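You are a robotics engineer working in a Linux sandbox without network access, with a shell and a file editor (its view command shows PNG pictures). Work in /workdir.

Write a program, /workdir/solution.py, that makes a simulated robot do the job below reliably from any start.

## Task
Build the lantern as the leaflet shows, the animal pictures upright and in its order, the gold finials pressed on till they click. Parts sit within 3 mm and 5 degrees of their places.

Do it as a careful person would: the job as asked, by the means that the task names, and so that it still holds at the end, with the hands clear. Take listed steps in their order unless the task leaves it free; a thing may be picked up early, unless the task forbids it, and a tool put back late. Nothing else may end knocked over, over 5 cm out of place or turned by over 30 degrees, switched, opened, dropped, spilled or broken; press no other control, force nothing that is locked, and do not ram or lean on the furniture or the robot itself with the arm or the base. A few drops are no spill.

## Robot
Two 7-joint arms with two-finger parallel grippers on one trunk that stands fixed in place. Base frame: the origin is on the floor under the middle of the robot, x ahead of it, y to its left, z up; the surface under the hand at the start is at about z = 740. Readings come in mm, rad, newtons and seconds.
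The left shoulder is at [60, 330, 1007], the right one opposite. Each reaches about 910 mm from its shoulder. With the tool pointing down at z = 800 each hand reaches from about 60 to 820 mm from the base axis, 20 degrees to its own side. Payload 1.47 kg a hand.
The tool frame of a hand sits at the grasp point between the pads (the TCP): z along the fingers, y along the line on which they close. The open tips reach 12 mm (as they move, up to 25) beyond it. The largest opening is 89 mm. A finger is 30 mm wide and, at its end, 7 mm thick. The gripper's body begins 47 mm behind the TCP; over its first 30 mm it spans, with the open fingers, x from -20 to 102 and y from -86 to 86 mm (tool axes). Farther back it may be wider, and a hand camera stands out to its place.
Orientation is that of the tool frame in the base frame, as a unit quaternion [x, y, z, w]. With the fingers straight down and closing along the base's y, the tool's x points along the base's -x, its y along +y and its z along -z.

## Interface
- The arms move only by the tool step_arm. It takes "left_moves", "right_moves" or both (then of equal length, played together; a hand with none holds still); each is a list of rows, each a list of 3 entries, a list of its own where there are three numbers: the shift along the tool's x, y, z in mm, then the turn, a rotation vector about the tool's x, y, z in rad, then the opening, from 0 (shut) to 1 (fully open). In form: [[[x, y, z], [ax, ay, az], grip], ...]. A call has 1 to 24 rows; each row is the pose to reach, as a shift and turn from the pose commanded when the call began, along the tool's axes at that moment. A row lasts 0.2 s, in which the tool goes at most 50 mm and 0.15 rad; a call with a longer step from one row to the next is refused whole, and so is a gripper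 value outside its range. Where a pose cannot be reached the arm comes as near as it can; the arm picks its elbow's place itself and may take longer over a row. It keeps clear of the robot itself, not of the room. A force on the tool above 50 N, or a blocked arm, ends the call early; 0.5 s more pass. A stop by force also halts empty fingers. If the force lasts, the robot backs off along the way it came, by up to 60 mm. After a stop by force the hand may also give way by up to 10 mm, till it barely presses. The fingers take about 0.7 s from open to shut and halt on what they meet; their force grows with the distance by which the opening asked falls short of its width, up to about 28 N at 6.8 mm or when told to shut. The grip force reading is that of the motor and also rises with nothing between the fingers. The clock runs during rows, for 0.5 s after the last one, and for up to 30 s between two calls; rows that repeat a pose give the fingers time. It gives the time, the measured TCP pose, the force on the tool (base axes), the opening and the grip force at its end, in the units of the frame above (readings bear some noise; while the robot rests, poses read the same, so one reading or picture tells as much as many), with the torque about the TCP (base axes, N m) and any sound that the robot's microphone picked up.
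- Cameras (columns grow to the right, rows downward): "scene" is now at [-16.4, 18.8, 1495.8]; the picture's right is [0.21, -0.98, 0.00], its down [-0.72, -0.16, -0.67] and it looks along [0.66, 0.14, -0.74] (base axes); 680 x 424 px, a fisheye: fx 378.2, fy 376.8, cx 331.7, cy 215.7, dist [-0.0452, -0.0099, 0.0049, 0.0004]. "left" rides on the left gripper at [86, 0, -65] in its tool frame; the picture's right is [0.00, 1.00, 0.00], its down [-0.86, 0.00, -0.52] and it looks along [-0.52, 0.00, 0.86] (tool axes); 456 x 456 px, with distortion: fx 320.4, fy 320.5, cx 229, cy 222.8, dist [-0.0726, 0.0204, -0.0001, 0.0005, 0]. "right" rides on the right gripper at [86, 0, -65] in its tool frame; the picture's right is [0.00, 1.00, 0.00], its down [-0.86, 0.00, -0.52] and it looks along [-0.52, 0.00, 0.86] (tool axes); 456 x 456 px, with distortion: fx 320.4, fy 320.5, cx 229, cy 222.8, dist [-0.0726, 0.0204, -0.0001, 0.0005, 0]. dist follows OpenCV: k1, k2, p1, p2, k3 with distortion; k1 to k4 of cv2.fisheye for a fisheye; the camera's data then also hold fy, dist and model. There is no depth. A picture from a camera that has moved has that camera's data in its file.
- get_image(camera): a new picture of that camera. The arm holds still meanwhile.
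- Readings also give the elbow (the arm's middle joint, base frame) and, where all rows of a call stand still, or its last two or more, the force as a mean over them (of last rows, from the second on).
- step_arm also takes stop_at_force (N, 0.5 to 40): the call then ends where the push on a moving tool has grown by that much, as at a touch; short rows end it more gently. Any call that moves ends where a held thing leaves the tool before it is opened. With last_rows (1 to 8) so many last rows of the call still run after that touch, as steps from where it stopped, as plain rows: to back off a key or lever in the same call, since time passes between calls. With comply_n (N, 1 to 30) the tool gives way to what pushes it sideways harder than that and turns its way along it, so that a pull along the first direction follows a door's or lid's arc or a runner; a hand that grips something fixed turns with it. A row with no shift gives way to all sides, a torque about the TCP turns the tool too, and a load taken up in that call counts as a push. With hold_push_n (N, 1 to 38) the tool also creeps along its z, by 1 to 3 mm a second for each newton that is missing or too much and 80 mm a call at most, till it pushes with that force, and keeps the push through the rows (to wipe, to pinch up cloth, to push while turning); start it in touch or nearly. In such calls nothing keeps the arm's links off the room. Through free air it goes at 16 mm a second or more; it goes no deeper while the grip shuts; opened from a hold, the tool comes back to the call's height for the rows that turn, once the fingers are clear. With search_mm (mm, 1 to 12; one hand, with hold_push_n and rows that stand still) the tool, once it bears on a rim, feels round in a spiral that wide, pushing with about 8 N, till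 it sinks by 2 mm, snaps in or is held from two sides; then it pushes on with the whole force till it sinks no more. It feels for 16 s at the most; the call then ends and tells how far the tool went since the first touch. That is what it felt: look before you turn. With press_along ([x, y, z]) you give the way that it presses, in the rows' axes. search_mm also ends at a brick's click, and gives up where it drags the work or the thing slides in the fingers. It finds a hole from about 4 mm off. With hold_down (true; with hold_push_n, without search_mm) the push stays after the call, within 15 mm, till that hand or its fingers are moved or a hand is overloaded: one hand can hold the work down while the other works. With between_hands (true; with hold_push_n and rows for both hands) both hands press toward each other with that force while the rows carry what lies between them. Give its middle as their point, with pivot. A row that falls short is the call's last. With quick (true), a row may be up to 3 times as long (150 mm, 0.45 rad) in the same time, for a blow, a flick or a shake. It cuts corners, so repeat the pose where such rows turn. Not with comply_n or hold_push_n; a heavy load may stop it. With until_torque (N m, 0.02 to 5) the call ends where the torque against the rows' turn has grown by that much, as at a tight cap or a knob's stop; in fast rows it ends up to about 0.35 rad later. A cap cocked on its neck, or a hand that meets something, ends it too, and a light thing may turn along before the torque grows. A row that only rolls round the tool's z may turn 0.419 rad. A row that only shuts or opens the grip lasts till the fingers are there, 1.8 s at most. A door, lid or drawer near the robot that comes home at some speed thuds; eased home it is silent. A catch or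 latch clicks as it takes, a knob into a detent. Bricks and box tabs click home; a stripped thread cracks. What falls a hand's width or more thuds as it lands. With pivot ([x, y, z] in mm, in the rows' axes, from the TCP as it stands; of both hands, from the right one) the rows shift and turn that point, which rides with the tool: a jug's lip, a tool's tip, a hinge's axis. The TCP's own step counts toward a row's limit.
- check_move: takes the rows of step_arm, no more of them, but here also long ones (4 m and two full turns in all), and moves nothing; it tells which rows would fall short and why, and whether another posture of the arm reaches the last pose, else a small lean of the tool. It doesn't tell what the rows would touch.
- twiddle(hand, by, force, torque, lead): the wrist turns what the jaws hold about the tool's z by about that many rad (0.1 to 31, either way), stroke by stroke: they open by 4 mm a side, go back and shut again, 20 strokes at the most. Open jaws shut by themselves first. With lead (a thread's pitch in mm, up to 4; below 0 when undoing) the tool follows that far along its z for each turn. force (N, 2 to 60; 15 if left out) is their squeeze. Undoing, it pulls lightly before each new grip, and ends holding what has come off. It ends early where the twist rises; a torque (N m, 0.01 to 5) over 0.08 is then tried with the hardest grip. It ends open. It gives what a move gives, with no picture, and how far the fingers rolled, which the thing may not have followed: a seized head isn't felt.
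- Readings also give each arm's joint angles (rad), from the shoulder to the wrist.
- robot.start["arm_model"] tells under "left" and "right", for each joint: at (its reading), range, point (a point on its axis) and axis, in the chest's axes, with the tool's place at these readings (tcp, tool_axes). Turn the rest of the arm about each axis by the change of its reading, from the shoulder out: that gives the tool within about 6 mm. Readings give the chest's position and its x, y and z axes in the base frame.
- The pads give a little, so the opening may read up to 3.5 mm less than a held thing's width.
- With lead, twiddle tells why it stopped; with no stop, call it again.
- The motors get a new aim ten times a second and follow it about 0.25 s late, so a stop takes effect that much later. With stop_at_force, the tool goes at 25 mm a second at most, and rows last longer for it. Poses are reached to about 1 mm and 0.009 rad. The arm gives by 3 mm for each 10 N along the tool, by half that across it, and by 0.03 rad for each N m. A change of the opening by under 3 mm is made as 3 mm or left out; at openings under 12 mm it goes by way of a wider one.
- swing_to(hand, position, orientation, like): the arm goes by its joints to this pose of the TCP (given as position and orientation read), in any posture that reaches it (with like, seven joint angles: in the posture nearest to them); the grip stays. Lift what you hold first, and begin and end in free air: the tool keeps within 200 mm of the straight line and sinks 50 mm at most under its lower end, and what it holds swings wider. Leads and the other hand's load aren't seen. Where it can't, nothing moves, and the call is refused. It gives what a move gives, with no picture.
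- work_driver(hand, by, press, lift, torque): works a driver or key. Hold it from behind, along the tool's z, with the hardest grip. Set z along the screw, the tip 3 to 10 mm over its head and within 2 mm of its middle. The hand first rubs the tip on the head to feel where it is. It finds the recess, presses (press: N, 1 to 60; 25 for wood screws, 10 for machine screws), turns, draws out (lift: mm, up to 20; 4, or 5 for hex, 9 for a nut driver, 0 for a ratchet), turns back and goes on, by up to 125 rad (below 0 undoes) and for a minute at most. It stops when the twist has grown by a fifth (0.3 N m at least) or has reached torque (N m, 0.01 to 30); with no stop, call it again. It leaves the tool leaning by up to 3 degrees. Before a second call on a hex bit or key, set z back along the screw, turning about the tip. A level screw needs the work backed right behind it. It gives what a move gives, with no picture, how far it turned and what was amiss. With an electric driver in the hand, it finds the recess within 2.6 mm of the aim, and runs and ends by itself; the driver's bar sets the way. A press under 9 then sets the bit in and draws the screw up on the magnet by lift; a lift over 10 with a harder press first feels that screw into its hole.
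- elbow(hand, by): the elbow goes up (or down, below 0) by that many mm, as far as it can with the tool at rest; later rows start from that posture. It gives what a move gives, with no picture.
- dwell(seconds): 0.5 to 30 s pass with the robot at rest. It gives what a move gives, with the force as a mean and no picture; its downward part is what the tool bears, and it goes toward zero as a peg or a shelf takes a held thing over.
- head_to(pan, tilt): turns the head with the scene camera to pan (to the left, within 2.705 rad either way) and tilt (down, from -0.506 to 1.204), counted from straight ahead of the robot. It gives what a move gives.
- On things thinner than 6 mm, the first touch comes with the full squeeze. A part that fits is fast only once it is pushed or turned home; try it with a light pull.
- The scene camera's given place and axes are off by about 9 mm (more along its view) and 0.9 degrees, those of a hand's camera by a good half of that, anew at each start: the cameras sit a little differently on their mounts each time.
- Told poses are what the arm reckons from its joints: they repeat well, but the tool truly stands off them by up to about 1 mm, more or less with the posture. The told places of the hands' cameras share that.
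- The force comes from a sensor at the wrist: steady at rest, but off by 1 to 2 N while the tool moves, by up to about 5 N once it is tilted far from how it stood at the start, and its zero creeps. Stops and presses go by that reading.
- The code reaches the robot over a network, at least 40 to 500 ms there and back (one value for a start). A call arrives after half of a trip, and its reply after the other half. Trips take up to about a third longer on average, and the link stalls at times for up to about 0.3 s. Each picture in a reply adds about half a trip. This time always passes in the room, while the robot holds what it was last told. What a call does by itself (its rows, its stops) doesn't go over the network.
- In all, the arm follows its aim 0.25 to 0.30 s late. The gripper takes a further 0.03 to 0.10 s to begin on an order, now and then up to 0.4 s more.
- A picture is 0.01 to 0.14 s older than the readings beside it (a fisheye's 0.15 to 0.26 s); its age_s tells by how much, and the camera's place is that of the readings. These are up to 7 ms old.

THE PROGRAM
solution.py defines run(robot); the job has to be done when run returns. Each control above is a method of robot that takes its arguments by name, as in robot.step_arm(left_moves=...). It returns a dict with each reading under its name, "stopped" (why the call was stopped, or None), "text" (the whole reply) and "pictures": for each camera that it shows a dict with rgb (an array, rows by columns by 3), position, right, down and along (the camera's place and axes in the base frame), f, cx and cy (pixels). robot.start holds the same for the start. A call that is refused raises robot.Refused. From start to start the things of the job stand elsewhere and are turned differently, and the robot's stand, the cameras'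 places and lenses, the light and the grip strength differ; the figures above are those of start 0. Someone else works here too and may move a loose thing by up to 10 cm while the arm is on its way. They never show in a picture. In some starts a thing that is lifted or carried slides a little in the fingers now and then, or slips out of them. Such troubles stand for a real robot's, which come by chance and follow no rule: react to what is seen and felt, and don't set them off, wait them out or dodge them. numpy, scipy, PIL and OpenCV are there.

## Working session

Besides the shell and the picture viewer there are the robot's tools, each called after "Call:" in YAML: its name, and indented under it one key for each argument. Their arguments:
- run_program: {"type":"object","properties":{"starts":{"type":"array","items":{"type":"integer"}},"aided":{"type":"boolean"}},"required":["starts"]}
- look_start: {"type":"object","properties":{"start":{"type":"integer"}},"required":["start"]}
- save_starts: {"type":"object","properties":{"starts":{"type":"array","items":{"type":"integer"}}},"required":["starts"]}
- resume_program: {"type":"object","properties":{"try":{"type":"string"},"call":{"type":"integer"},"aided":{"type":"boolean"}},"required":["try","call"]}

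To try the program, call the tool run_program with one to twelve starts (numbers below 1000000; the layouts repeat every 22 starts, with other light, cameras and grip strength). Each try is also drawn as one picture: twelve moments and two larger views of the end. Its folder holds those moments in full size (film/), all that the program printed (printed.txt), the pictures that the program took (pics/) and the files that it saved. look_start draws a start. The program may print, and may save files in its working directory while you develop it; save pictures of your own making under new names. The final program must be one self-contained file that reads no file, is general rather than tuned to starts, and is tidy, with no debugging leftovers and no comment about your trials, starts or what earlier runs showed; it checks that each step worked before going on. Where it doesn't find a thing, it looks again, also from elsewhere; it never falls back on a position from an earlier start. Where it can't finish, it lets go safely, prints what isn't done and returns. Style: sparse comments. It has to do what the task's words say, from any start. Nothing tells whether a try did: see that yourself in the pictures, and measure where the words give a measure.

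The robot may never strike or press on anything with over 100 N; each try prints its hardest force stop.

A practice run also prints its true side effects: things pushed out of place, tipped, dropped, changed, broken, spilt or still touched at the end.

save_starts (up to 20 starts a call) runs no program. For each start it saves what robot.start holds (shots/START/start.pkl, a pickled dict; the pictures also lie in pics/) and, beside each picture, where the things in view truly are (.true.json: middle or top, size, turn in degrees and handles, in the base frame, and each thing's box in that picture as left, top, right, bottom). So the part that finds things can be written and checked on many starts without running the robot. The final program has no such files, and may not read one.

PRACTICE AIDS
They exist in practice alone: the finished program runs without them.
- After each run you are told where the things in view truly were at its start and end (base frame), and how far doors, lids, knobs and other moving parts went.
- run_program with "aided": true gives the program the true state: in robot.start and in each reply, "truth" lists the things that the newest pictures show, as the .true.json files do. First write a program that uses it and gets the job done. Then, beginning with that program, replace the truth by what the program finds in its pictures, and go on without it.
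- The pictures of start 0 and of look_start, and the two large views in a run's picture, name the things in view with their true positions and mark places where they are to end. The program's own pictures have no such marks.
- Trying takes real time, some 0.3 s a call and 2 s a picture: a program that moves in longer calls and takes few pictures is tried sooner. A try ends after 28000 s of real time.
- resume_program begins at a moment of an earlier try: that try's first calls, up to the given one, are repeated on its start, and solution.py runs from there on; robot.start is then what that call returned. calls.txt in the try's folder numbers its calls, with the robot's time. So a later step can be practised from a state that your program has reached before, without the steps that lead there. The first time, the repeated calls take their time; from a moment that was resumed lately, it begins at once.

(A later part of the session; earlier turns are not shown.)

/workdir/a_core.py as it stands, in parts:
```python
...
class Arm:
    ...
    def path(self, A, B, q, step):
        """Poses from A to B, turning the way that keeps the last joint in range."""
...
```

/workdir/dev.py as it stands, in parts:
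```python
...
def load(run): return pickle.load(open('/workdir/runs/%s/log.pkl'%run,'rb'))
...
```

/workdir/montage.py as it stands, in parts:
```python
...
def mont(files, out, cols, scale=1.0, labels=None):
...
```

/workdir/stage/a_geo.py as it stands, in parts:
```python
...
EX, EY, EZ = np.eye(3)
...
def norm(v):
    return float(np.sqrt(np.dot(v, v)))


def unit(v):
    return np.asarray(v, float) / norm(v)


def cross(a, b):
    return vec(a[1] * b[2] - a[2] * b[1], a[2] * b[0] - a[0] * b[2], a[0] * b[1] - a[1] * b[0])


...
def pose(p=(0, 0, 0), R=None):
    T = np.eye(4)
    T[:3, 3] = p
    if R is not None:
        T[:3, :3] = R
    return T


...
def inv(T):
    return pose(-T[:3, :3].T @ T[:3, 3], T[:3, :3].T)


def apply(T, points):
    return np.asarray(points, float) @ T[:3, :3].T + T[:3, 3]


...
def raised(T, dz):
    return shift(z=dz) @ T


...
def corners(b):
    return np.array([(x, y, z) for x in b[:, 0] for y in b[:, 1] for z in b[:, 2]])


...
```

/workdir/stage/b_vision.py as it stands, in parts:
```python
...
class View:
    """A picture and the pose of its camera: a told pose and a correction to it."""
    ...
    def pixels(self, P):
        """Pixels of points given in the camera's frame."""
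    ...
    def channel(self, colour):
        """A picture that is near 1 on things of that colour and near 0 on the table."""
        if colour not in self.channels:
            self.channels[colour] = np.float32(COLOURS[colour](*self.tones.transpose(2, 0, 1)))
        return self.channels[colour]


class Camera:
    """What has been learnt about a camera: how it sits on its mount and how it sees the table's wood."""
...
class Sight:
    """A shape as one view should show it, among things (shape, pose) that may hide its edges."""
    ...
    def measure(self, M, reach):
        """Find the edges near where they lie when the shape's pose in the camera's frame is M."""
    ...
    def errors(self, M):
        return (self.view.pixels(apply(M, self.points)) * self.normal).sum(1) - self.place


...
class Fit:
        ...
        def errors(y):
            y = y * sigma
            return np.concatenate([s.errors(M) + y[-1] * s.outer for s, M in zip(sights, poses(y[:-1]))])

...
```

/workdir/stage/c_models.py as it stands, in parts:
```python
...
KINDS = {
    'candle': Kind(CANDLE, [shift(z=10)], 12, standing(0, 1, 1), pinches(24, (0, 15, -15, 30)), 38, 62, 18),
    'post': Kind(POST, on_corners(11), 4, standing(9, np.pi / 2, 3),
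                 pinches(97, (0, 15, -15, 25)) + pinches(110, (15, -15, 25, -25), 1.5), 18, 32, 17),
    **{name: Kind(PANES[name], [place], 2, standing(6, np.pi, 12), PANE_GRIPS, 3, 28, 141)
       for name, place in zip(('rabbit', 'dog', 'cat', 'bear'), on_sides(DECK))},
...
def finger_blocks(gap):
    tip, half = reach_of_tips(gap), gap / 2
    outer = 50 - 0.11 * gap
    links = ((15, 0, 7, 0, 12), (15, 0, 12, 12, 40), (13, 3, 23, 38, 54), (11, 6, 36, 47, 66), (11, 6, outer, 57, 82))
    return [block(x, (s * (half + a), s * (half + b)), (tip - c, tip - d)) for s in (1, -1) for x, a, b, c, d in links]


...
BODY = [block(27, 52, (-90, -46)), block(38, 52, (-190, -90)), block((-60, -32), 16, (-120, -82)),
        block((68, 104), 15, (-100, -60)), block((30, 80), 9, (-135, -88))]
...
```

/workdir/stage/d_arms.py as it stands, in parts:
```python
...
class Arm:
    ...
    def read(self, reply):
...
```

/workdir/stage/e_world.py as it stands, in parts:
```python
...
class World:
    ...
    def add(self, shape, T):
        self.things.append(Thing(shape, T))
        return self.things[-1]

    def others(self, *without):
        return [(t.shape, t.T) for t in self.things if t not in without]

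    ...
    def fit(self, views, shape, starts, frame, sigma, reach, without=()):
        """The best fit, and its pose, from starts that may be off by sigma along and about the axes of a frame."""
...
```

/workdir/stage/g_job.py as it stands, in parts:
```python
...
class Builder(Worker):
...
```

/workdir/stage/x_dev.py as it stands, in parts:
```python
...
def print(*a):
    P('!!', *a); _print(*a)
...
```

```bash
cd /workdir && grep -v "^   [0-9]" runs/022_start0/log.txt | cut -c1-210 | head -120
```

```text
 look 0 scene call 3
 table [ 176. -432.] [812. 876.]
 look 1 scene call 10
 table [ 176. -432.] [1048.  876.]
 look 2 left call 14
 look 3 left call 17
 look 4 left call 20
 look 5 left call 24
 find BASE [('0.56', 546, 217)]
 look 6 left call 28
 look 7 left call 31
 look 8 left call 34
 look 9 left call 37
 look 10 left call 40
 FIT slide BASE 0.61 1490 moved [ -7.1 -19.2   0. ] deg [ 0.  0. -0.] swell 0.21 
 CAL left 0.99 2656 [-3.2  1.   9.8] [0.25, -0.71, -0.02] spread [0.09, 0.06, 0.06] [0.03, 0.03, 0.03] base [540.4 199.9] z 0.42 yaw 0.11 swell -0.09
 look 11 right call 46
 look 12 right call 51
 look 13 right call 54
 look 14 right call 57
 look 15 right call 60
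 look 16 right call 63
 look 17 right call 66
 FIT slide BASE 0.52 957 moved [ 1.8 -0.1  0. ] deg [ 0.   0.  -0.3] swell 0.16 
 CAL right 0.98 2044 [ 0.9 -3.1  4.2] [-0.42, 0.25, -0.32] spread [0.11, 0.08, 0.07] [0.04, 0.04, 0.04] base [540.2 199.9] z 0.12 yaw 0.00 swell -0.03
 find LEAFLET [('0.16', 803, 107)]
 find CARTON [('0.42', 868, -357)]
 find PAD [('0.19', 868, 721)]
 find POST_ROW [('0.43', 700, 367)]
 find dog [('0.19', 646, 567)]
 find bear [('0.25', 597, -164)]
 find cat [('0.18', 605, -44)]
 find rabbit [('0.21', 622, 684)]
 find frame [('0.47', 483, 435)]
 find roof [('0.51', 397, 673)]
 find candle [('0.46', 666, 199)]
 find rail [('0.43', 475, -92), ('0.40', 494, -8), ('0.38', 477, -203), ('0.35', 617, -309)]
 find finial [('0.58', 420, 261), ('0.53', 760, 133), ('0.52', 668, 80), ('0.43', 633, 87)]
PLAN candle [666. 199.] -> [540. 200.] ['l0:0.0', 'l0:0.2'] 1s call 66 real 149
 look 18 left call 75
 FIT locate candle 0.88 126 moved [-1.8  0.4  0.1] deg [ 0.   0.  -1.9] swell 0.51 ERR [ -2.    0.4 -13.9]
 look 19 left call 83
 FIT measure_held candle 0.65 105 moved [ 1.  -0.8  1.6] deg [-0.6 -0.7 -0. ] swell 0.22 ERR [ -0.9  -0.1 -12.4]
 LANTERN 0.94 515 [-0.5  0.7  0.3] 0.09 deg swell 0.09 -> [539.7 200.6] 0.09
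 LOWER candle from 22 short 1.5 off [ 0.6 -0.3]
 look 20 left call 91
 LANTERN 0.94 560 [ 0.5 -0.2  0.4] -0.05 deg swell 0.07 -> [540.2 200.3] 0.04
 FIT inspect candle 0.48 47 moved [ 1.  -0.4  4.3] deg [0.6 0.3 0. ] swell 0.06 ERR [ 1.2 -0.1 -9.3]
PLAN post [707. 292.] -> [592. 252.] ['l0:0.0', 'l0:0.0'] 1s call 91 real 200
 look 21 left call 97
 FIT locate post 0.93 124 moved [-0.3 -0.9 -0. ] deg [ 0.   0.  -0.3] swell -0.54 ERR [-0.3 -0.7 -0. ]
 look 22 left call 105
 FIT measure_held post 0.95 139 moved [ 0.1 -0.  -2.3] deg [-0.1 -0.5 -0. ] swell -0.24 ERR [-0.2  0.4 -2.3]
 LANTERN 0.86 328 [ 0.1 -0.2  0.3] 0.00 deg swell 0.10 -> [540.3 200.1] 0.04
 LOWER post from 21 short -2.5 off [ 0.2 -0.2]
 look 23 left call 111
 LANTERN 0.96 495 [-0.  -0.2  0.5] 0.01 deg swell -0.07 -> [540.3 199.9] 0.04
 FIT inspect post 0.93 143 moved [-0.1 -0.1 -0.2] deg [-0.1 -0.4  0.2] swell -0.18 ERR [ 0.2 -0.1  0.3]
PLAN post [702. 342.] -> [592. 148.] ['l0:0.0', 'l0:0.0'] 1s call 111 real 237
 look 24 left call 117
 FIT locate post 0.96 128 moved [-0.2 -1.1 -0. ] deg [ 0.   0.  -0.4] swell -0.59 ERR [ 0.3 -0.1 -0. ]
 look 25 left call 125
 FIT measure_held post 0.90 131 moved [ 0.3  0.1 -2.4] deg [ 0.2 -0.4 -0. ] swell -0.06 ERR [ 0.3  0.2 -2.4]
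 LANTERN 0.76 325 [0.2 0.4 0.7] -0.11 deg swell 0.01 -> [540.5 200.3] -0.07
 LOWER post from 21 short -3.1 off [ 0.1 -0.2]
 look 26 left call 131
 LANTERN 0.79 475 [ 0.1 -0.2  1.1] -0.09 deg swell -0.22 -> [540.6 200.1] -0.16
 FIT inspect post 0.91 139 moved [ 0.  -0.1 -0.2] deg [-0.1 -0.2  0.1] swell -0.09 ERR [ 0.5 -0.1  0.9]
PLAN post [698. 392.] -> [489. 252.] ['l0:0.0', 'l0:0.0'] 0s call 131 real 269
 look 27 left call 137
 FIT locate post 0.95 127 moved [-0.2 -0.9 -0. ] deg [ 0.   0.  -0.3] swell -0.66 ERR [-0.3 -0.1 -0. ]
 look 28 left call 146
 FIT measure_held post 0.90 158 moved [ -1.7  -0.1 -11.1] deg [-0.2  0.8 -0. ] swell -0.46 ERR [ -1.9   0.5 -11.1]
 LANTERN 1.00 296 [-0.1  0.1  0.4] 0.20 deg swell 0.11 -> [540.5 200.2] 0.05
 LOWER post from 21 short 5.3 off [ 0.1 -0.9]
 look 29 left call 150
 FIT measure_held post 0.87 140 moved [-0.3  0.  -0.4] deg [ 0.1 -0.4  0. ] swell -0.28 ERR [ -2.    0.3 -11.7]
 LOWER post from 9 short 5.0 off [0.2 0.1]
 look 30 left call 155
 FIT measure_held post 0.86 143 moved [-0.   0.  -0.7] deg [ 0.1 -0.5  0.1] swell -0.30 ERR [ -2.1   0.4 -12.2]
 LOWER post from 8 short -7.7 off [-0.3 -0.3]
 look 31 left call 163
 LANTERN 0.93 362 [-0.   0.   0.7] 0.08 deg swell -0.17 -> [540.5 200.2] 0.13
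 FIT inspect post 0.93 136 moved [-0.7 -0.1 -1.7] deg [-0.1 -1.   0.1] swell -0.61 ERR [-0.3 -0.  -1. ]
PLAN post [693. 442.] -> [489. 148.] ['l0:0.0', 'l0:0.0'] 0s call 163 real 321
 look 32 left call 169
 FIT locate post 0.93 138 moved [-0.2 -0.7 -0. ] deg [ 0.   0.  -0.4] swell -0.58 ERR [ 0.1 -0.2 -0. ]
 look 33 left call 178
 FIT measure_held post 0.90 154 moved [ -1.7  -0.2 -10. ] deg [-0.2  0.8 -0. ] swell -0.46 ERR [ -1.5  -0.1 -10.3]
 LANTERN 0.93 358 [-0.9 -0.1  0.7] -0.37 deg swell -0.64 -> [539.6 200.1] -0.24
 LOWER post from 21 short 3.6 off [-0.1  0.4]
 look 34 left call 182
 FIT measure_held post 0.87 141 moved [-0.6  0.  -1.2] deg [ 0.1 -0.1 -0. ] swell -0.32 ERR [ -2.3   0.3 -12.1]
 LOWER post from 6 short 2.7 off [0.2 0.2]
 look 35 left call 187
 FIT measure_held post 0.82 134 moved [-1.1 -0.  -1.3] deg [0.  0.6 0. ] swell -0.15 ERR [ -2.9   0.2 -12.7]
 look 36 left call 191
 LANTERN 0.88 474 [-0.3 -0.1  1. ] 0.34 deg swell -0.59 -> [539.3 200. ] 0.10
 FIT inspect post 0.92 127 moved [ 0.6 -0.1  0.3] deg [-0.1 -0.1  0. ] swell -0.71 ERR [ 0.  -0.2  1.2]
PLAN rabbit [622. 684.] -> [487. 200.] ['l0:0.0', 'l0:0.0'] 0s call 191 real 371
 look 37 left call 196
 FIT locate rabbit 1.00 151 moved [ 3.4  2.7 -0.1] deg [-3.2 -0.   0.4] swell 0.50 ERR [ 0.2  2.2 -0.1]
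 look 38 left call 207
 FIT measure_held rabbit 0.90 173 moved [ 0.6 -1.3  0.8] deg [-0.2  0.5  0.4] swell -0.29 ERR [ 0.7 -0.   0.8]
 LANTERN 0.92 534 [ 0.9 -0.6  0.4] 0.03 deg swell -0.19 -> [540.2 199.4] 0.13
 LOWER rabbit from 145 short 0.6 off [0.  0.2]
 look 39 left call 217
 LANTERN 0.88 682 [-0.1  0.7  1. ] -0.02 deg swell -0.31 -> [540.1 200.1] 0.11
 FIT inspect rabbit 0.99 83 moved [-0.1 -0.   5.9] deg [-0.8 -0.  -0.7] swell -0.07 ERR [1.1 1.  6.9]
PLAN dog [646. 567.] -> [540. 148.] ['l0:0.0', 'l0:0.0'] 0s call 217 real 436
 look 40 left call 222
 FIT locate dog 1.00 151 moved [ 1.9  0.3 -0.1] deg [-2.6  0.   0.3] swell -0.61 ERR [-0.   0.4 -0.1]
 look 41 left call 230
 FIT measure_held dog 0.78 167 moved [-0.2  0.3  4.8] deg [-0.3 -1.   0.4] swell -0.07 ERR [-0.3  0.1  4.6]
 LANTERN 0.87 494 [-0.3 -0.8  0.8] 0.07 deg swell -0.30 -> [539.8 199.3] 0.18
 LOWER dog from 145 short 4.6 off [0.2 0.6]
 look 42 left call 236
 FIT measure_held dog 0.00 0 moved [-0.  0.  0.] deg [ 0. -0. -0.] swell 0.00 ERR [0.2 0.7 4.3]
 LOWER dog from 9 short 4.3 off [1.  0.4]
 look 43 left call 243
```

```bash
cd /workdir && cat /tmp/world.txt | tail -14 | cut -c1-60 | tr '\n' ';'; cat /tmp/plan.txt; cat > stage/rp.py <<'EOF'
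import pickle,glob,sys,os,json
import numpy as np
sys.path.insert(0,'/workdir')
from montage import mont
D=os.path.dirname(os.path.abspath(__file__))
for f in ('a_geo.py','b_vision.py','c_models.py','d_arms.py','e_world.py','f_plan.py','g_job.py'):
    exec(compile(open(D+'/'+f).read(),f,'exec'))
np.set_printoptions(precision=1,suppress=True,linewidth=170)
NAMES={id(k.shape):n for n,k in KINDS.items()}; NAMES.update({id(globals()[n]):n for n in('BASE','LEAFLET','CARTON','PAD','RACK','STAND','REST')})
SHAPES={n:(KINDS[n].shape if n in KINDS else globals()[n]) for n in NAMES.values()}
_st=pickle.load(open('/workdir/shots/0/start.pkl','rb'))
class FakeRobot: start=_st
@lru_cache(8)
def looks(run): return pickle.load(open(glob.glob('/workdir/runs/%s*/looks.pkl'%run)[0],'rb'))
def state(run,i):
    """(worker, view, arm) as at look i"""
    e=looks(run)[i]; w=Builder(FakeRobot()); cam=Camera(); cam.__dict__.update(e['camera'])
    pic=dict(e['pic']); pic['rgb']=cv2.imdecode(pic['rgb'],1)
    w.world.low,w.world.high=e['table']; w.unexplored=[]
    for n,T,place in e['things']:
        t=w.world.add(SHAPES[n],T.copy())
        if n=='BASE': w.base=t
        if place is not None: w.built[t]=place
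    for a,h,(blocks,at),q in zip(w.bot.arms,e['held'],e['hands'],e['q']):
        a.at=a.aim=at; a.q=q; a.gap=a.opening=2*blocks[0][0][1]
        if h is not None: a.part=w.world.things[h]; a.grip=inv(a.part.T)@at
    hands=[(finger_blocks(a.gap)+BODY*(a.name!=e['cam']),a.at) for a in w.bot.arms]
    v=View(pic,e['told'],cam,hands); v.truth=e['truth']
    return w,v,{a.name:a for a in w.bot.arms}.get(e['cam'])
def truth(v,shape,T):
    key=NAMES[id(shape)]; m=apply(T,shape.middle)
    c=[t for t in v.truth if key in t['name']]
    return min(c,key=lambda t:norm(np.array(t['centre'])-m)) if c else None
def bgr(view,gamma=0.7): return (255*(np.clip(view.rgb[...,::-1],0,255)/255)**gamma).astype(np.uint8).copy()
def upright(view,im): return im if view.fisheye else im[::-1,::-1].copy()
def draw(sights,Ts,zoom=3,pad=20,crop=True,reach=3,chan=False):
    view=sights[0].view; im=bgr(view)
    if chan: im=cv2.cvtColor(np.uint8(np.clip(view.channel(sights[0].shape.colour)*170,0,255)),cv2.COLOR_GRAY2BGR)
    im=cv2.resize(im,None,fx=zoom,fy=zoom,interpolation=cv2.INTER_CUBIC); alluv=[np.zeros((0,2))]
    for s,T in zip(sights,Ts):
        M=inv(view.T)@T; s.measure(M,reach)
        if not len(s.points): continue
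        uv=view.pixels(apply(M,s.points)); r=s.errors(M); alluv.append(uv)
        for p,d,w in zip(uv,r,s.weight):
            c=(0,255,0) if abs(d)<0.6 and w>0.1 else (0,255,255) if abs(d)<1.2 and w>0.1 else (255,0,255) if w>0.1 else (255,128,0)
            cv2.circle(im,tuple(np.rint((p+0.5)*zoom-0.5).astype(int)),0 if zoom<2 else 1,c,-1)
    uv=np.vstack(alluv)
    if crop and len(uv):
        a=np.maximum((uv.min(0)-pad)*zoom,0).astype(int); b=((uv.max(0)+pad)*zoom).astype(int)
        im=im[a[1]:b[1],a[0]:b[0]]
    return upright(view,im)
def wire(v,groups,im=None,zoom=1,col=(0,255,0)):
    im=cv2.resize(bgr(v),None,fx=zoom,fy=zoom,interpolation=cv2.INTER_CUBIC) if im is None else im
    for blocks,T in groups:
        for b in blocks:
            C=apply(inv(v.T)@T,corners(b))
            for i in range(8):
                for k in (1,2,4):
                    if not i&k:
                        P=C[i]+(C[i|k]-C[i])*np.linspace(0,1,12)[:,None]; P=P[(P[:,2]>5)&(np.hypot(P[:,0],P[:,1])<(1.2 if not v.fisheye else 3)*P[:,2])]
                        if len(P)>1: cv2.polylines(im,[np.rint((v.pixels(P)+0.5)*zoom-0.5).astype(np.int32)],False,col,1)
    return im
def row(ims,out='/workdir/pics/t.png'):
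    h=max(i.shape[0] for i in ims); cv2.imwrite(out,np.hstack([cv2.copyMakeBorder(i,0,h-i.shape[0],0,4,0) for i in ims]))
def grid(run,idx,cols=6,size=300,out='/workdir/pics/t.png'):
    ims=[]
    for i in idx:
        w,v,a=state(run,i); im=upright(v,bgr(v)); ims.append(cv2.resize(im,(size,size*im.shape[0]//im.shape[1]),interpolation=cv2.INTER_AREA))
    mont(ims,out,cols,labels=list(idx))
EOF
cd stage && python3 - <<'EOF'
from rp import *
ims=[]
for i in (22,28,38,41):
    w,v,a=state('022',i); p=a.part
    for chan in (False,True):
        ims.append(draw([Sight(v,p.shape,w.world.others(p))],[p.T],zoom=2,chan=chan,crop=False)[:800,330:590])
row(ims)
EOF
```

```text
020_start228 56s 27 [];020_start229 73s 27 [];020_start230 62s 27 [];020_start231 64s 27 [('rail', 6)];020_start232 94s 27 [];021_start233 88s 27 [('cat', 6), ('rail', 5), ('bear', 8)];021_start234 64s 27 [('finial', 7)];021_start235 52s 27 [];021_start236 52s 27 [];021_start237 55s 27 [];021_start238 47s 27 [];021_start239 48s 27 [('rabbit', 6)];021_start240 49s 27 [];021_start241 49s 27 [];220 (539,198) 40s can L0|pos L0 L0 L0 L0|rab L0|dog L0|cat L0|bea L4|rai L0 L0 L0 R2|fra L1|fin L5 L1:0+0>L5:0+2 L4:1+0>R2:0+4 L9:7+0>L5:0+2|roo L0
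221 (540,100) 51s can R0|pos L0 L0 L0 L0|rab L0|dog L0|cat R4|bea R4|rai L0 L0 R0 L1|fra L1|fin L5 R5 R5 R0:0+0>L5:0+2|roo L0
222 (540,200) 36s can L0|pos L0 L0 L0 L0|rab L0|dog L0|cat L0|bea L5:2+5|rai L0 L0 L0 L1|fra L1|fin R5:1+3 L0:1+0>L5:0+2 R4:1+0>R2:0+4 L1:4+0>L5:0+2|roo L0
223 (540,99) 52s can R0|pos L0 L0 L0 L0|rab L0|dog L0|cat R4|bea R4|rai L0 L0 L0 L0|fra L1|fin L5:4+1 R0:0+0>L5:0+2 L3:1+0>R5:0+2 L8:2+0>R5:0+2|roo L0
224 (539,200) 64s can L0|pos L0 L0 L0 L0|rab L0|dog L0|cat L4|bea R9:2+0>L2:0+1|rai L0 L0 L0 L0|fra L1|fin R2:0+4 R2:0+4 L0:0+0>L5:0+2 L0:0+0>L5:0+2|roo L0
225 (540,49) 60s can R1|pos L0 L0 L0 L0|rab L0|dog L0|cat R0|bea R0|rai L0 L0 L0 L0|fra L1|fin L5 R5 R0:0+0>L5:0+2 L0:0+0>R5:0+2|roo L0
226 (540,150) 57s can L0|pos L0 L0 L0 L0|rab L0|dog L0|cat R5:2+5|bea R5:2+5|rai L0 R0 L0 L0|fra L1|fin L5 L0:0+0>L5:0+2 L0:0+0>R2:0+4 L6:1+0>L5:0+2|roo L0
227 (539,149) 49s can L0|pos L0 L0 L0 L0|rab L0|dog L0|cat L4|bea R5:2+5|rai L0 L0 L0 R1|fra L1|fin L0:0+0>L5:0+2 L1:0+0>R2:0+4 R9:1+0>L5:0+2 R4:10+0>L5:0+2|roo L0
228 (540,149) 51s can R0|pos L0 L0 L0 L0|rab L0|dog L0|cat L0|bea R5:2+5|rai R0 L0 L0 R2|fra L1|fin R2:0+4 L4:1+0>L5:0+2 R9:2+0>L5:0+2 L0:6+0>L5:0+2|roo L0
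229 (590,149) 31s can L0|pos L0 L0 L0 L1|rab L0|dog L0|cat FAIL(731,-89,3)|bea FAIL(761,-205,0)|rai L0 L0 L1 L2|fra L1|fin L5 R5:2+3 R0:0+0>L5:0+2 L9:1+0>L5:0+2|roo L0
230 (540,199) 43s can L0|pos L0 L0 L0 L0|rab L0|dog L0|cat L5:2+5|bea R9:4+0>L2:0+1|rai L0 L0 L0 L0|fra L1|fin R2:2+4 R2:0+4 L0:0+0>L5:0+2 L6:1+0>L5:0+2|roo L2
231 (589,148) 36s can L1|pos L0 L0 L0 L1|rab L0|dog L0|cat R12:5+0>L11:0+7|bea R9:2+0>L2:0+1|rai R0 L0 R2 R2|fra L1|fin L0:0+0>L5:0+2 R4:1+0>R2:0+4 R4:1+0>L5:0+2 L1:14+0>L5:0+2|roo L0
232 (539,150) 39s can R0|pos L0 L0 L0 L0|rab L0|dog L0|cat L0|bea L4|rai R0 L0 L0 R1|fra L1|fin L5 L5 R0:0+0>R2:0+4 R4:1+0>L5:0+2|roo L0
233 (540,199) 47s can L0|pos L0 L0 L0 L0|rab L0|dog L0|cat L4|bea R9:2+0>L2:0+1|rai L0 L0 L0 L1|fra L1|fin R2:0+4 L5:5+1 R1:0+0>L5:0+2 L0:0+0>R2:0+4|roo L0
234 (590,149) 53s can R1|pos L0 L0 L1 L1|rab L0|dog L0|cat R12:5+0>L11:0+7|bea R9:2+0>L2:0+1|rai L0 L0 L0 L2:5+0|fra L1|fin L5 L2:0+2 L0:0+0>L5:0+2 L0:0+0>R2:0+4|roo L0
235 (590,99) 43s can R0|pos L0 L0 L0 L1|rab L0|dog L0|cat R5:2+5|bea R5:2+5|rai L0 L0 R1 R1:6+0|fra R1|fin R0:0+0>L5:0+2 L0:0+0>R2:0+4 L3:3+0>L5:0+2 R7:5+0>L5:0+2|roo L0
236 (539,99) 44s can R0|pos L0 L0 L0 L0|rab L0|dog L0|cat R4|bea R4|rai L0 L0 L0 R2:7+0|fra L1|fin L5 R0:0+0>L5:0+2 R3:1+0>R5:0+2 R9:1+0>R5:0+2|roo L0
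237 (540,50) 35s can R0|pos L0 L0 L0 L0|rab L0|dog L0|cat R0|bea R0|rai L0 L0 R0 R0|fra R0|fin L5 R5 R5 R7:1+0>L5:0+2|roo L0
238 (540,100) 50s can R0|pos L0 L0 L0 L0|rab L0|dog L0|cat R4|bea R4|rai R0 L0 L0 L0|fra L1|fin L5 R5 R5:4+1 L0:0+0>L5:0+2|roo L0
239 (539,50) 25s can R0|pos L0 L0 L0 L1|rab L0|dog L0|cat R0|bea R0|rai L0 R0 L0 R0|fra R1|fin L5 R5 L1:0+0>L5:0+2 R0:0+0>R5:0+2|roo L0
240 (540,99) 50s can R0|pos L0 L0 L0 L0|rab L0|dog L0|cat R4|bea R4|rai R0 L0 L0 L1|fra L1|fin R5 R5 L5 L0:0+0>L5:0+2|roo L0
```

View /workdir/pics/t.png

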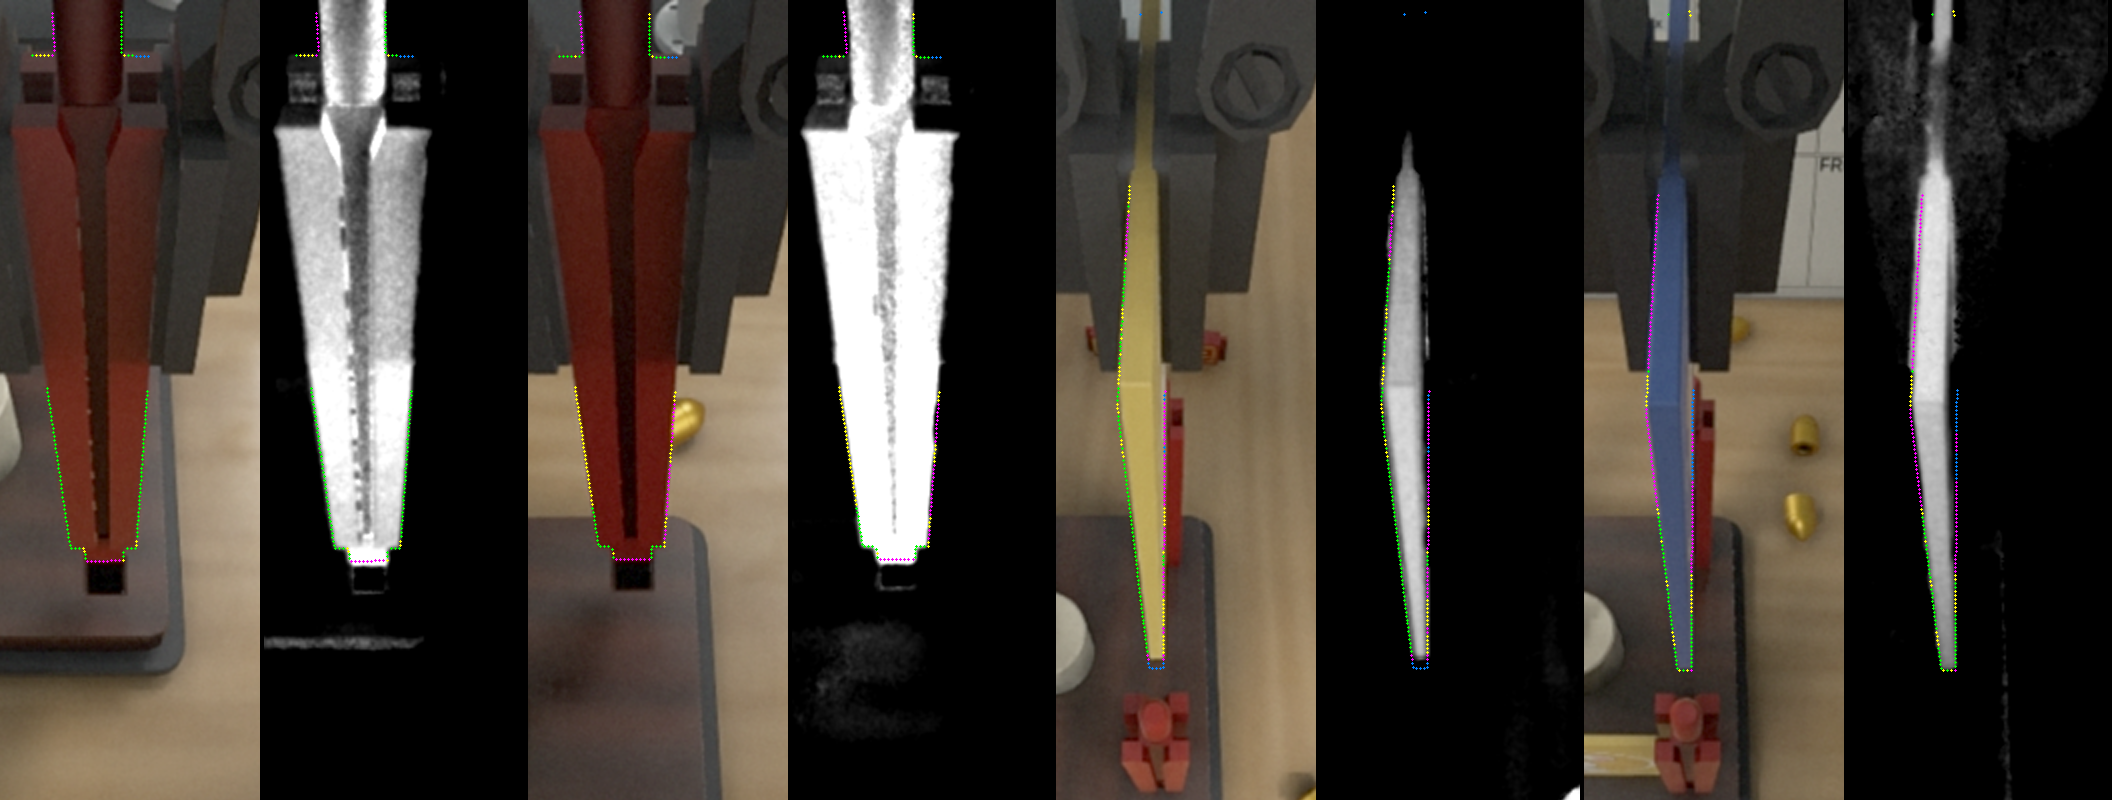

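```bash
cd /workdir/stage && tail -1 /tmp/plan.txt; cat > t1.py <<'EOF'
from rp import *
ims=[]
for i in (19,22,25,28,33,38,41,42):
    w,v,a=state('022',i); p=a.part
    v.hands=[(finger_blocks(a.gap+2.8),a.at)]
    side=a.at[:3,1]; ahead=unit(cross(side,EZ)); frame=pose(apply(a.at,12*EZ),np.column_stack([ahead,side,cross(ahead,side)]))
    print(i,NAMES[id(p.shape)],truth(v,p.shape,p.T)['centre'],p.middle)
    for d,sz in ((0,0.5),(0,4),(5,4),(10,4),(15,4)):
        f,T=w.world.fit([v],p.shape,[raised(p.T,-d)],frame,(0.8,0.3,sz,0.015,0.015,0.008),10,[p])
        print('   ',d,sz,'%.2f %d'%(f.score,f.count),apply(T,p.shape.middle)-p.middle,np.degrees(f.x[3:]),'%.2f'%f.swell)
        if sz<1: ims.append(draw([Sight(v,p.shape,w.world.others(p))],[T],zoom=2,crop=False)[:800,330:590])
row(ims)
EOF
python3 t1.py
```

```text
241 (539,150) 44s can L0|pos L0 L0 L0 L0|rab L0|dog L0|cat L0|bea L4|rai L0 R0 L0 R1|fra L0|fin L5 R2:0+4 L1:0+0>L5:0+2 L1:0+0>L5:0+2|roo L0
19 candle [542.0, 199.0, 831.0] [540.1 199.7 817. ]
    0 0.5 0.43 111 [ 0.6 -0.6  1.1] [0.6 0.8 0. ] 0.48
    0 4 0.45 115 [ 1.  -0.8  1.6] [ 0.6  0.6 -0. ] 0.23
    5 4 0.28 63 [-1.6  1.4 -5.4] [ 0.5 -0.6  0. ] -0.29
    10 4 0.17 39 [-0.7 -0.6 -8.4] [ 1.4 -0.3 -0. ] -0.00
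    15 4 0.27 56 [ -0.7  -0.7 -17.5] [ 1.2 -0.5 -0. ] -0.01
22 post [592.0, 252.0, 872.0] [591.7 252.4 872.1]
    0 0.5 0.85 265 [ 0.2 -0.  -0. ] [ 0.1  1.2 -0. ] -0.34
    0 4 0.90 276 [-0.3 -0.  -2.6] [0.1 0.7 0. ] -0.22
    5 4 0.87 267 [-0.9 -0.1 -6. ] [0.1 0.2 0. ] -0.13
    10 4 0.84 256 [ -1.2  -0.1 -10.8] [ 0.1 -0.2  0.1] -0.07
    15 4 0.85 260 [ -1.7  -0.1 -10.9] [ 0.1 -0.6  0.1] 0.02
25 post [592.0, 148.0, 872.0] [592.  148.1 872. ]
    0 0.5 0.81 248 [-0.1  0.1 -0.2] [-0.2  1.4 -0. ] -0.21
    0 4 0.87 265 [-0.6  0.1 -3. ] [-0.2  1.  -0.1] -0.11
    5 4 0.88 267 [-0.6  0.1 -3. ] [-0.2  1.  -0.1] -0.11
    10 4 0.81 248 [  0.1   0.1 -10.8] [-0.2  1.3 -0. ] -0.25
    15 4 0.81 248 [ -1.5  -0.1 -11. ] [-0.  -0.3  0. ] -0.20
28 post [489.0, 252.0, 872.0] [488.8 252.6 872. ]
    0 0.5 0.85 262 [-0.7 -0.1 -0.3] [ 0.1  0.9 -0.2] -0.79
    0 4 0.90 278 [-0.7 -0.1 -3. ] [ 0.1  1.  -0.1] -0.75
    5 4 0.90 278 [-0.7 -0.1 -3. ] [ 0.1  1.  -0.1] -0.74
    10 4 0.85 263 [ -2.1  -0.1 -11.4] [ 0.2 -0.5 -0.2] -0.45
    15 4 0.85 263 [ -2.2  -0.1 -11.5] [ 0.2 -0.5 -0.2] -0.43
33 post [488.0, 148.0, 872.0] [488.3 148.  871.7]
    0 0.5 0.83 258 [-0.4 -0.  -0.2] [ 0.   1.3 -0.3] -0.86
    0 4 0.88 273 [-0.9 -0.1 -2.2] [ 0.1  1.  -0.3] -0.73
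    5 4 0.86 265 [-1.5 -0.1 -5.8] [ 0.1  0.3 -0.3] -0.59
    10 4 0.87 268 [ -2.1  -0.2 -10.3] [ 0.2 -0.6 -0.2] -0.45
    15 4 0.83 255 [ -2.3  -0.2 -10.5] [ 0.2 -0.6 -0.2] -0.41
38 rabbit [487.0, 198.0, 982.0] [487.1 199.2 982. ]
    0 0.5 0.76 215 [ 1.  -1.   0.2] [ 0.2 -0.5  1. ] -0.30
    0 4 0.57 177 [ 0.4 -0.6  2.9] [ 0.3 -0.7  0.3] -0.29
    5 4 0.75 215 [ 0.9 -0.7  1.5] [ 0.2 -0.8  1. ] -0.27
    10 4 0.78 221 [ 1.  -1.   0.5] [ 0.2 -0.8  1.1] -0.24
    15 4 0.77 218 [ 1.1 -1.1 -0.3] [ 0.2 -0.7  1.1] -0.22
41 dog [540.0, 148.0, 982.0] [539.8 147.9 981.8]
    0 0.5 0.74 184 [1.2 0.3 0.6] [0.  1.7 0.1] -0.15
    0 4 0.77 183 [-0.2 -0.1  5.4] [ 0.3  1.1 -0.1] -0.13
    5 4 0.75 178 [-0.1  0.   4.9] [0.2 1.1 0. ] -0.13
    10 4 0.69 179 [-0.2  0.3  4.8] [0.3 1.  0.4] -0.09
    15 4 0.68 179 [-0.   0.3  4.4] [0.2 1.1 0.4] -0.08
42 dog [540.0, 147.0, 817.0] [540.2 147.7 821.3]
    0 0.5 0.00 0 [-0.  0.  0.] [0. 0. 0.] 0.00
    0 4 0.00 0 [-0.  0.  0.] [0. 0. 0.] 0.00
    5 4 0.00 0 [-0.  0. -5.] [0. 0. 0.] 0.00
    10 4 0.00 0 [ -0.   0. -10.] [0. 0. 0.] 0.00
    15 4 0.00 0 [ -0.   0. -15.] [0. 0. 0.] 0.00
```

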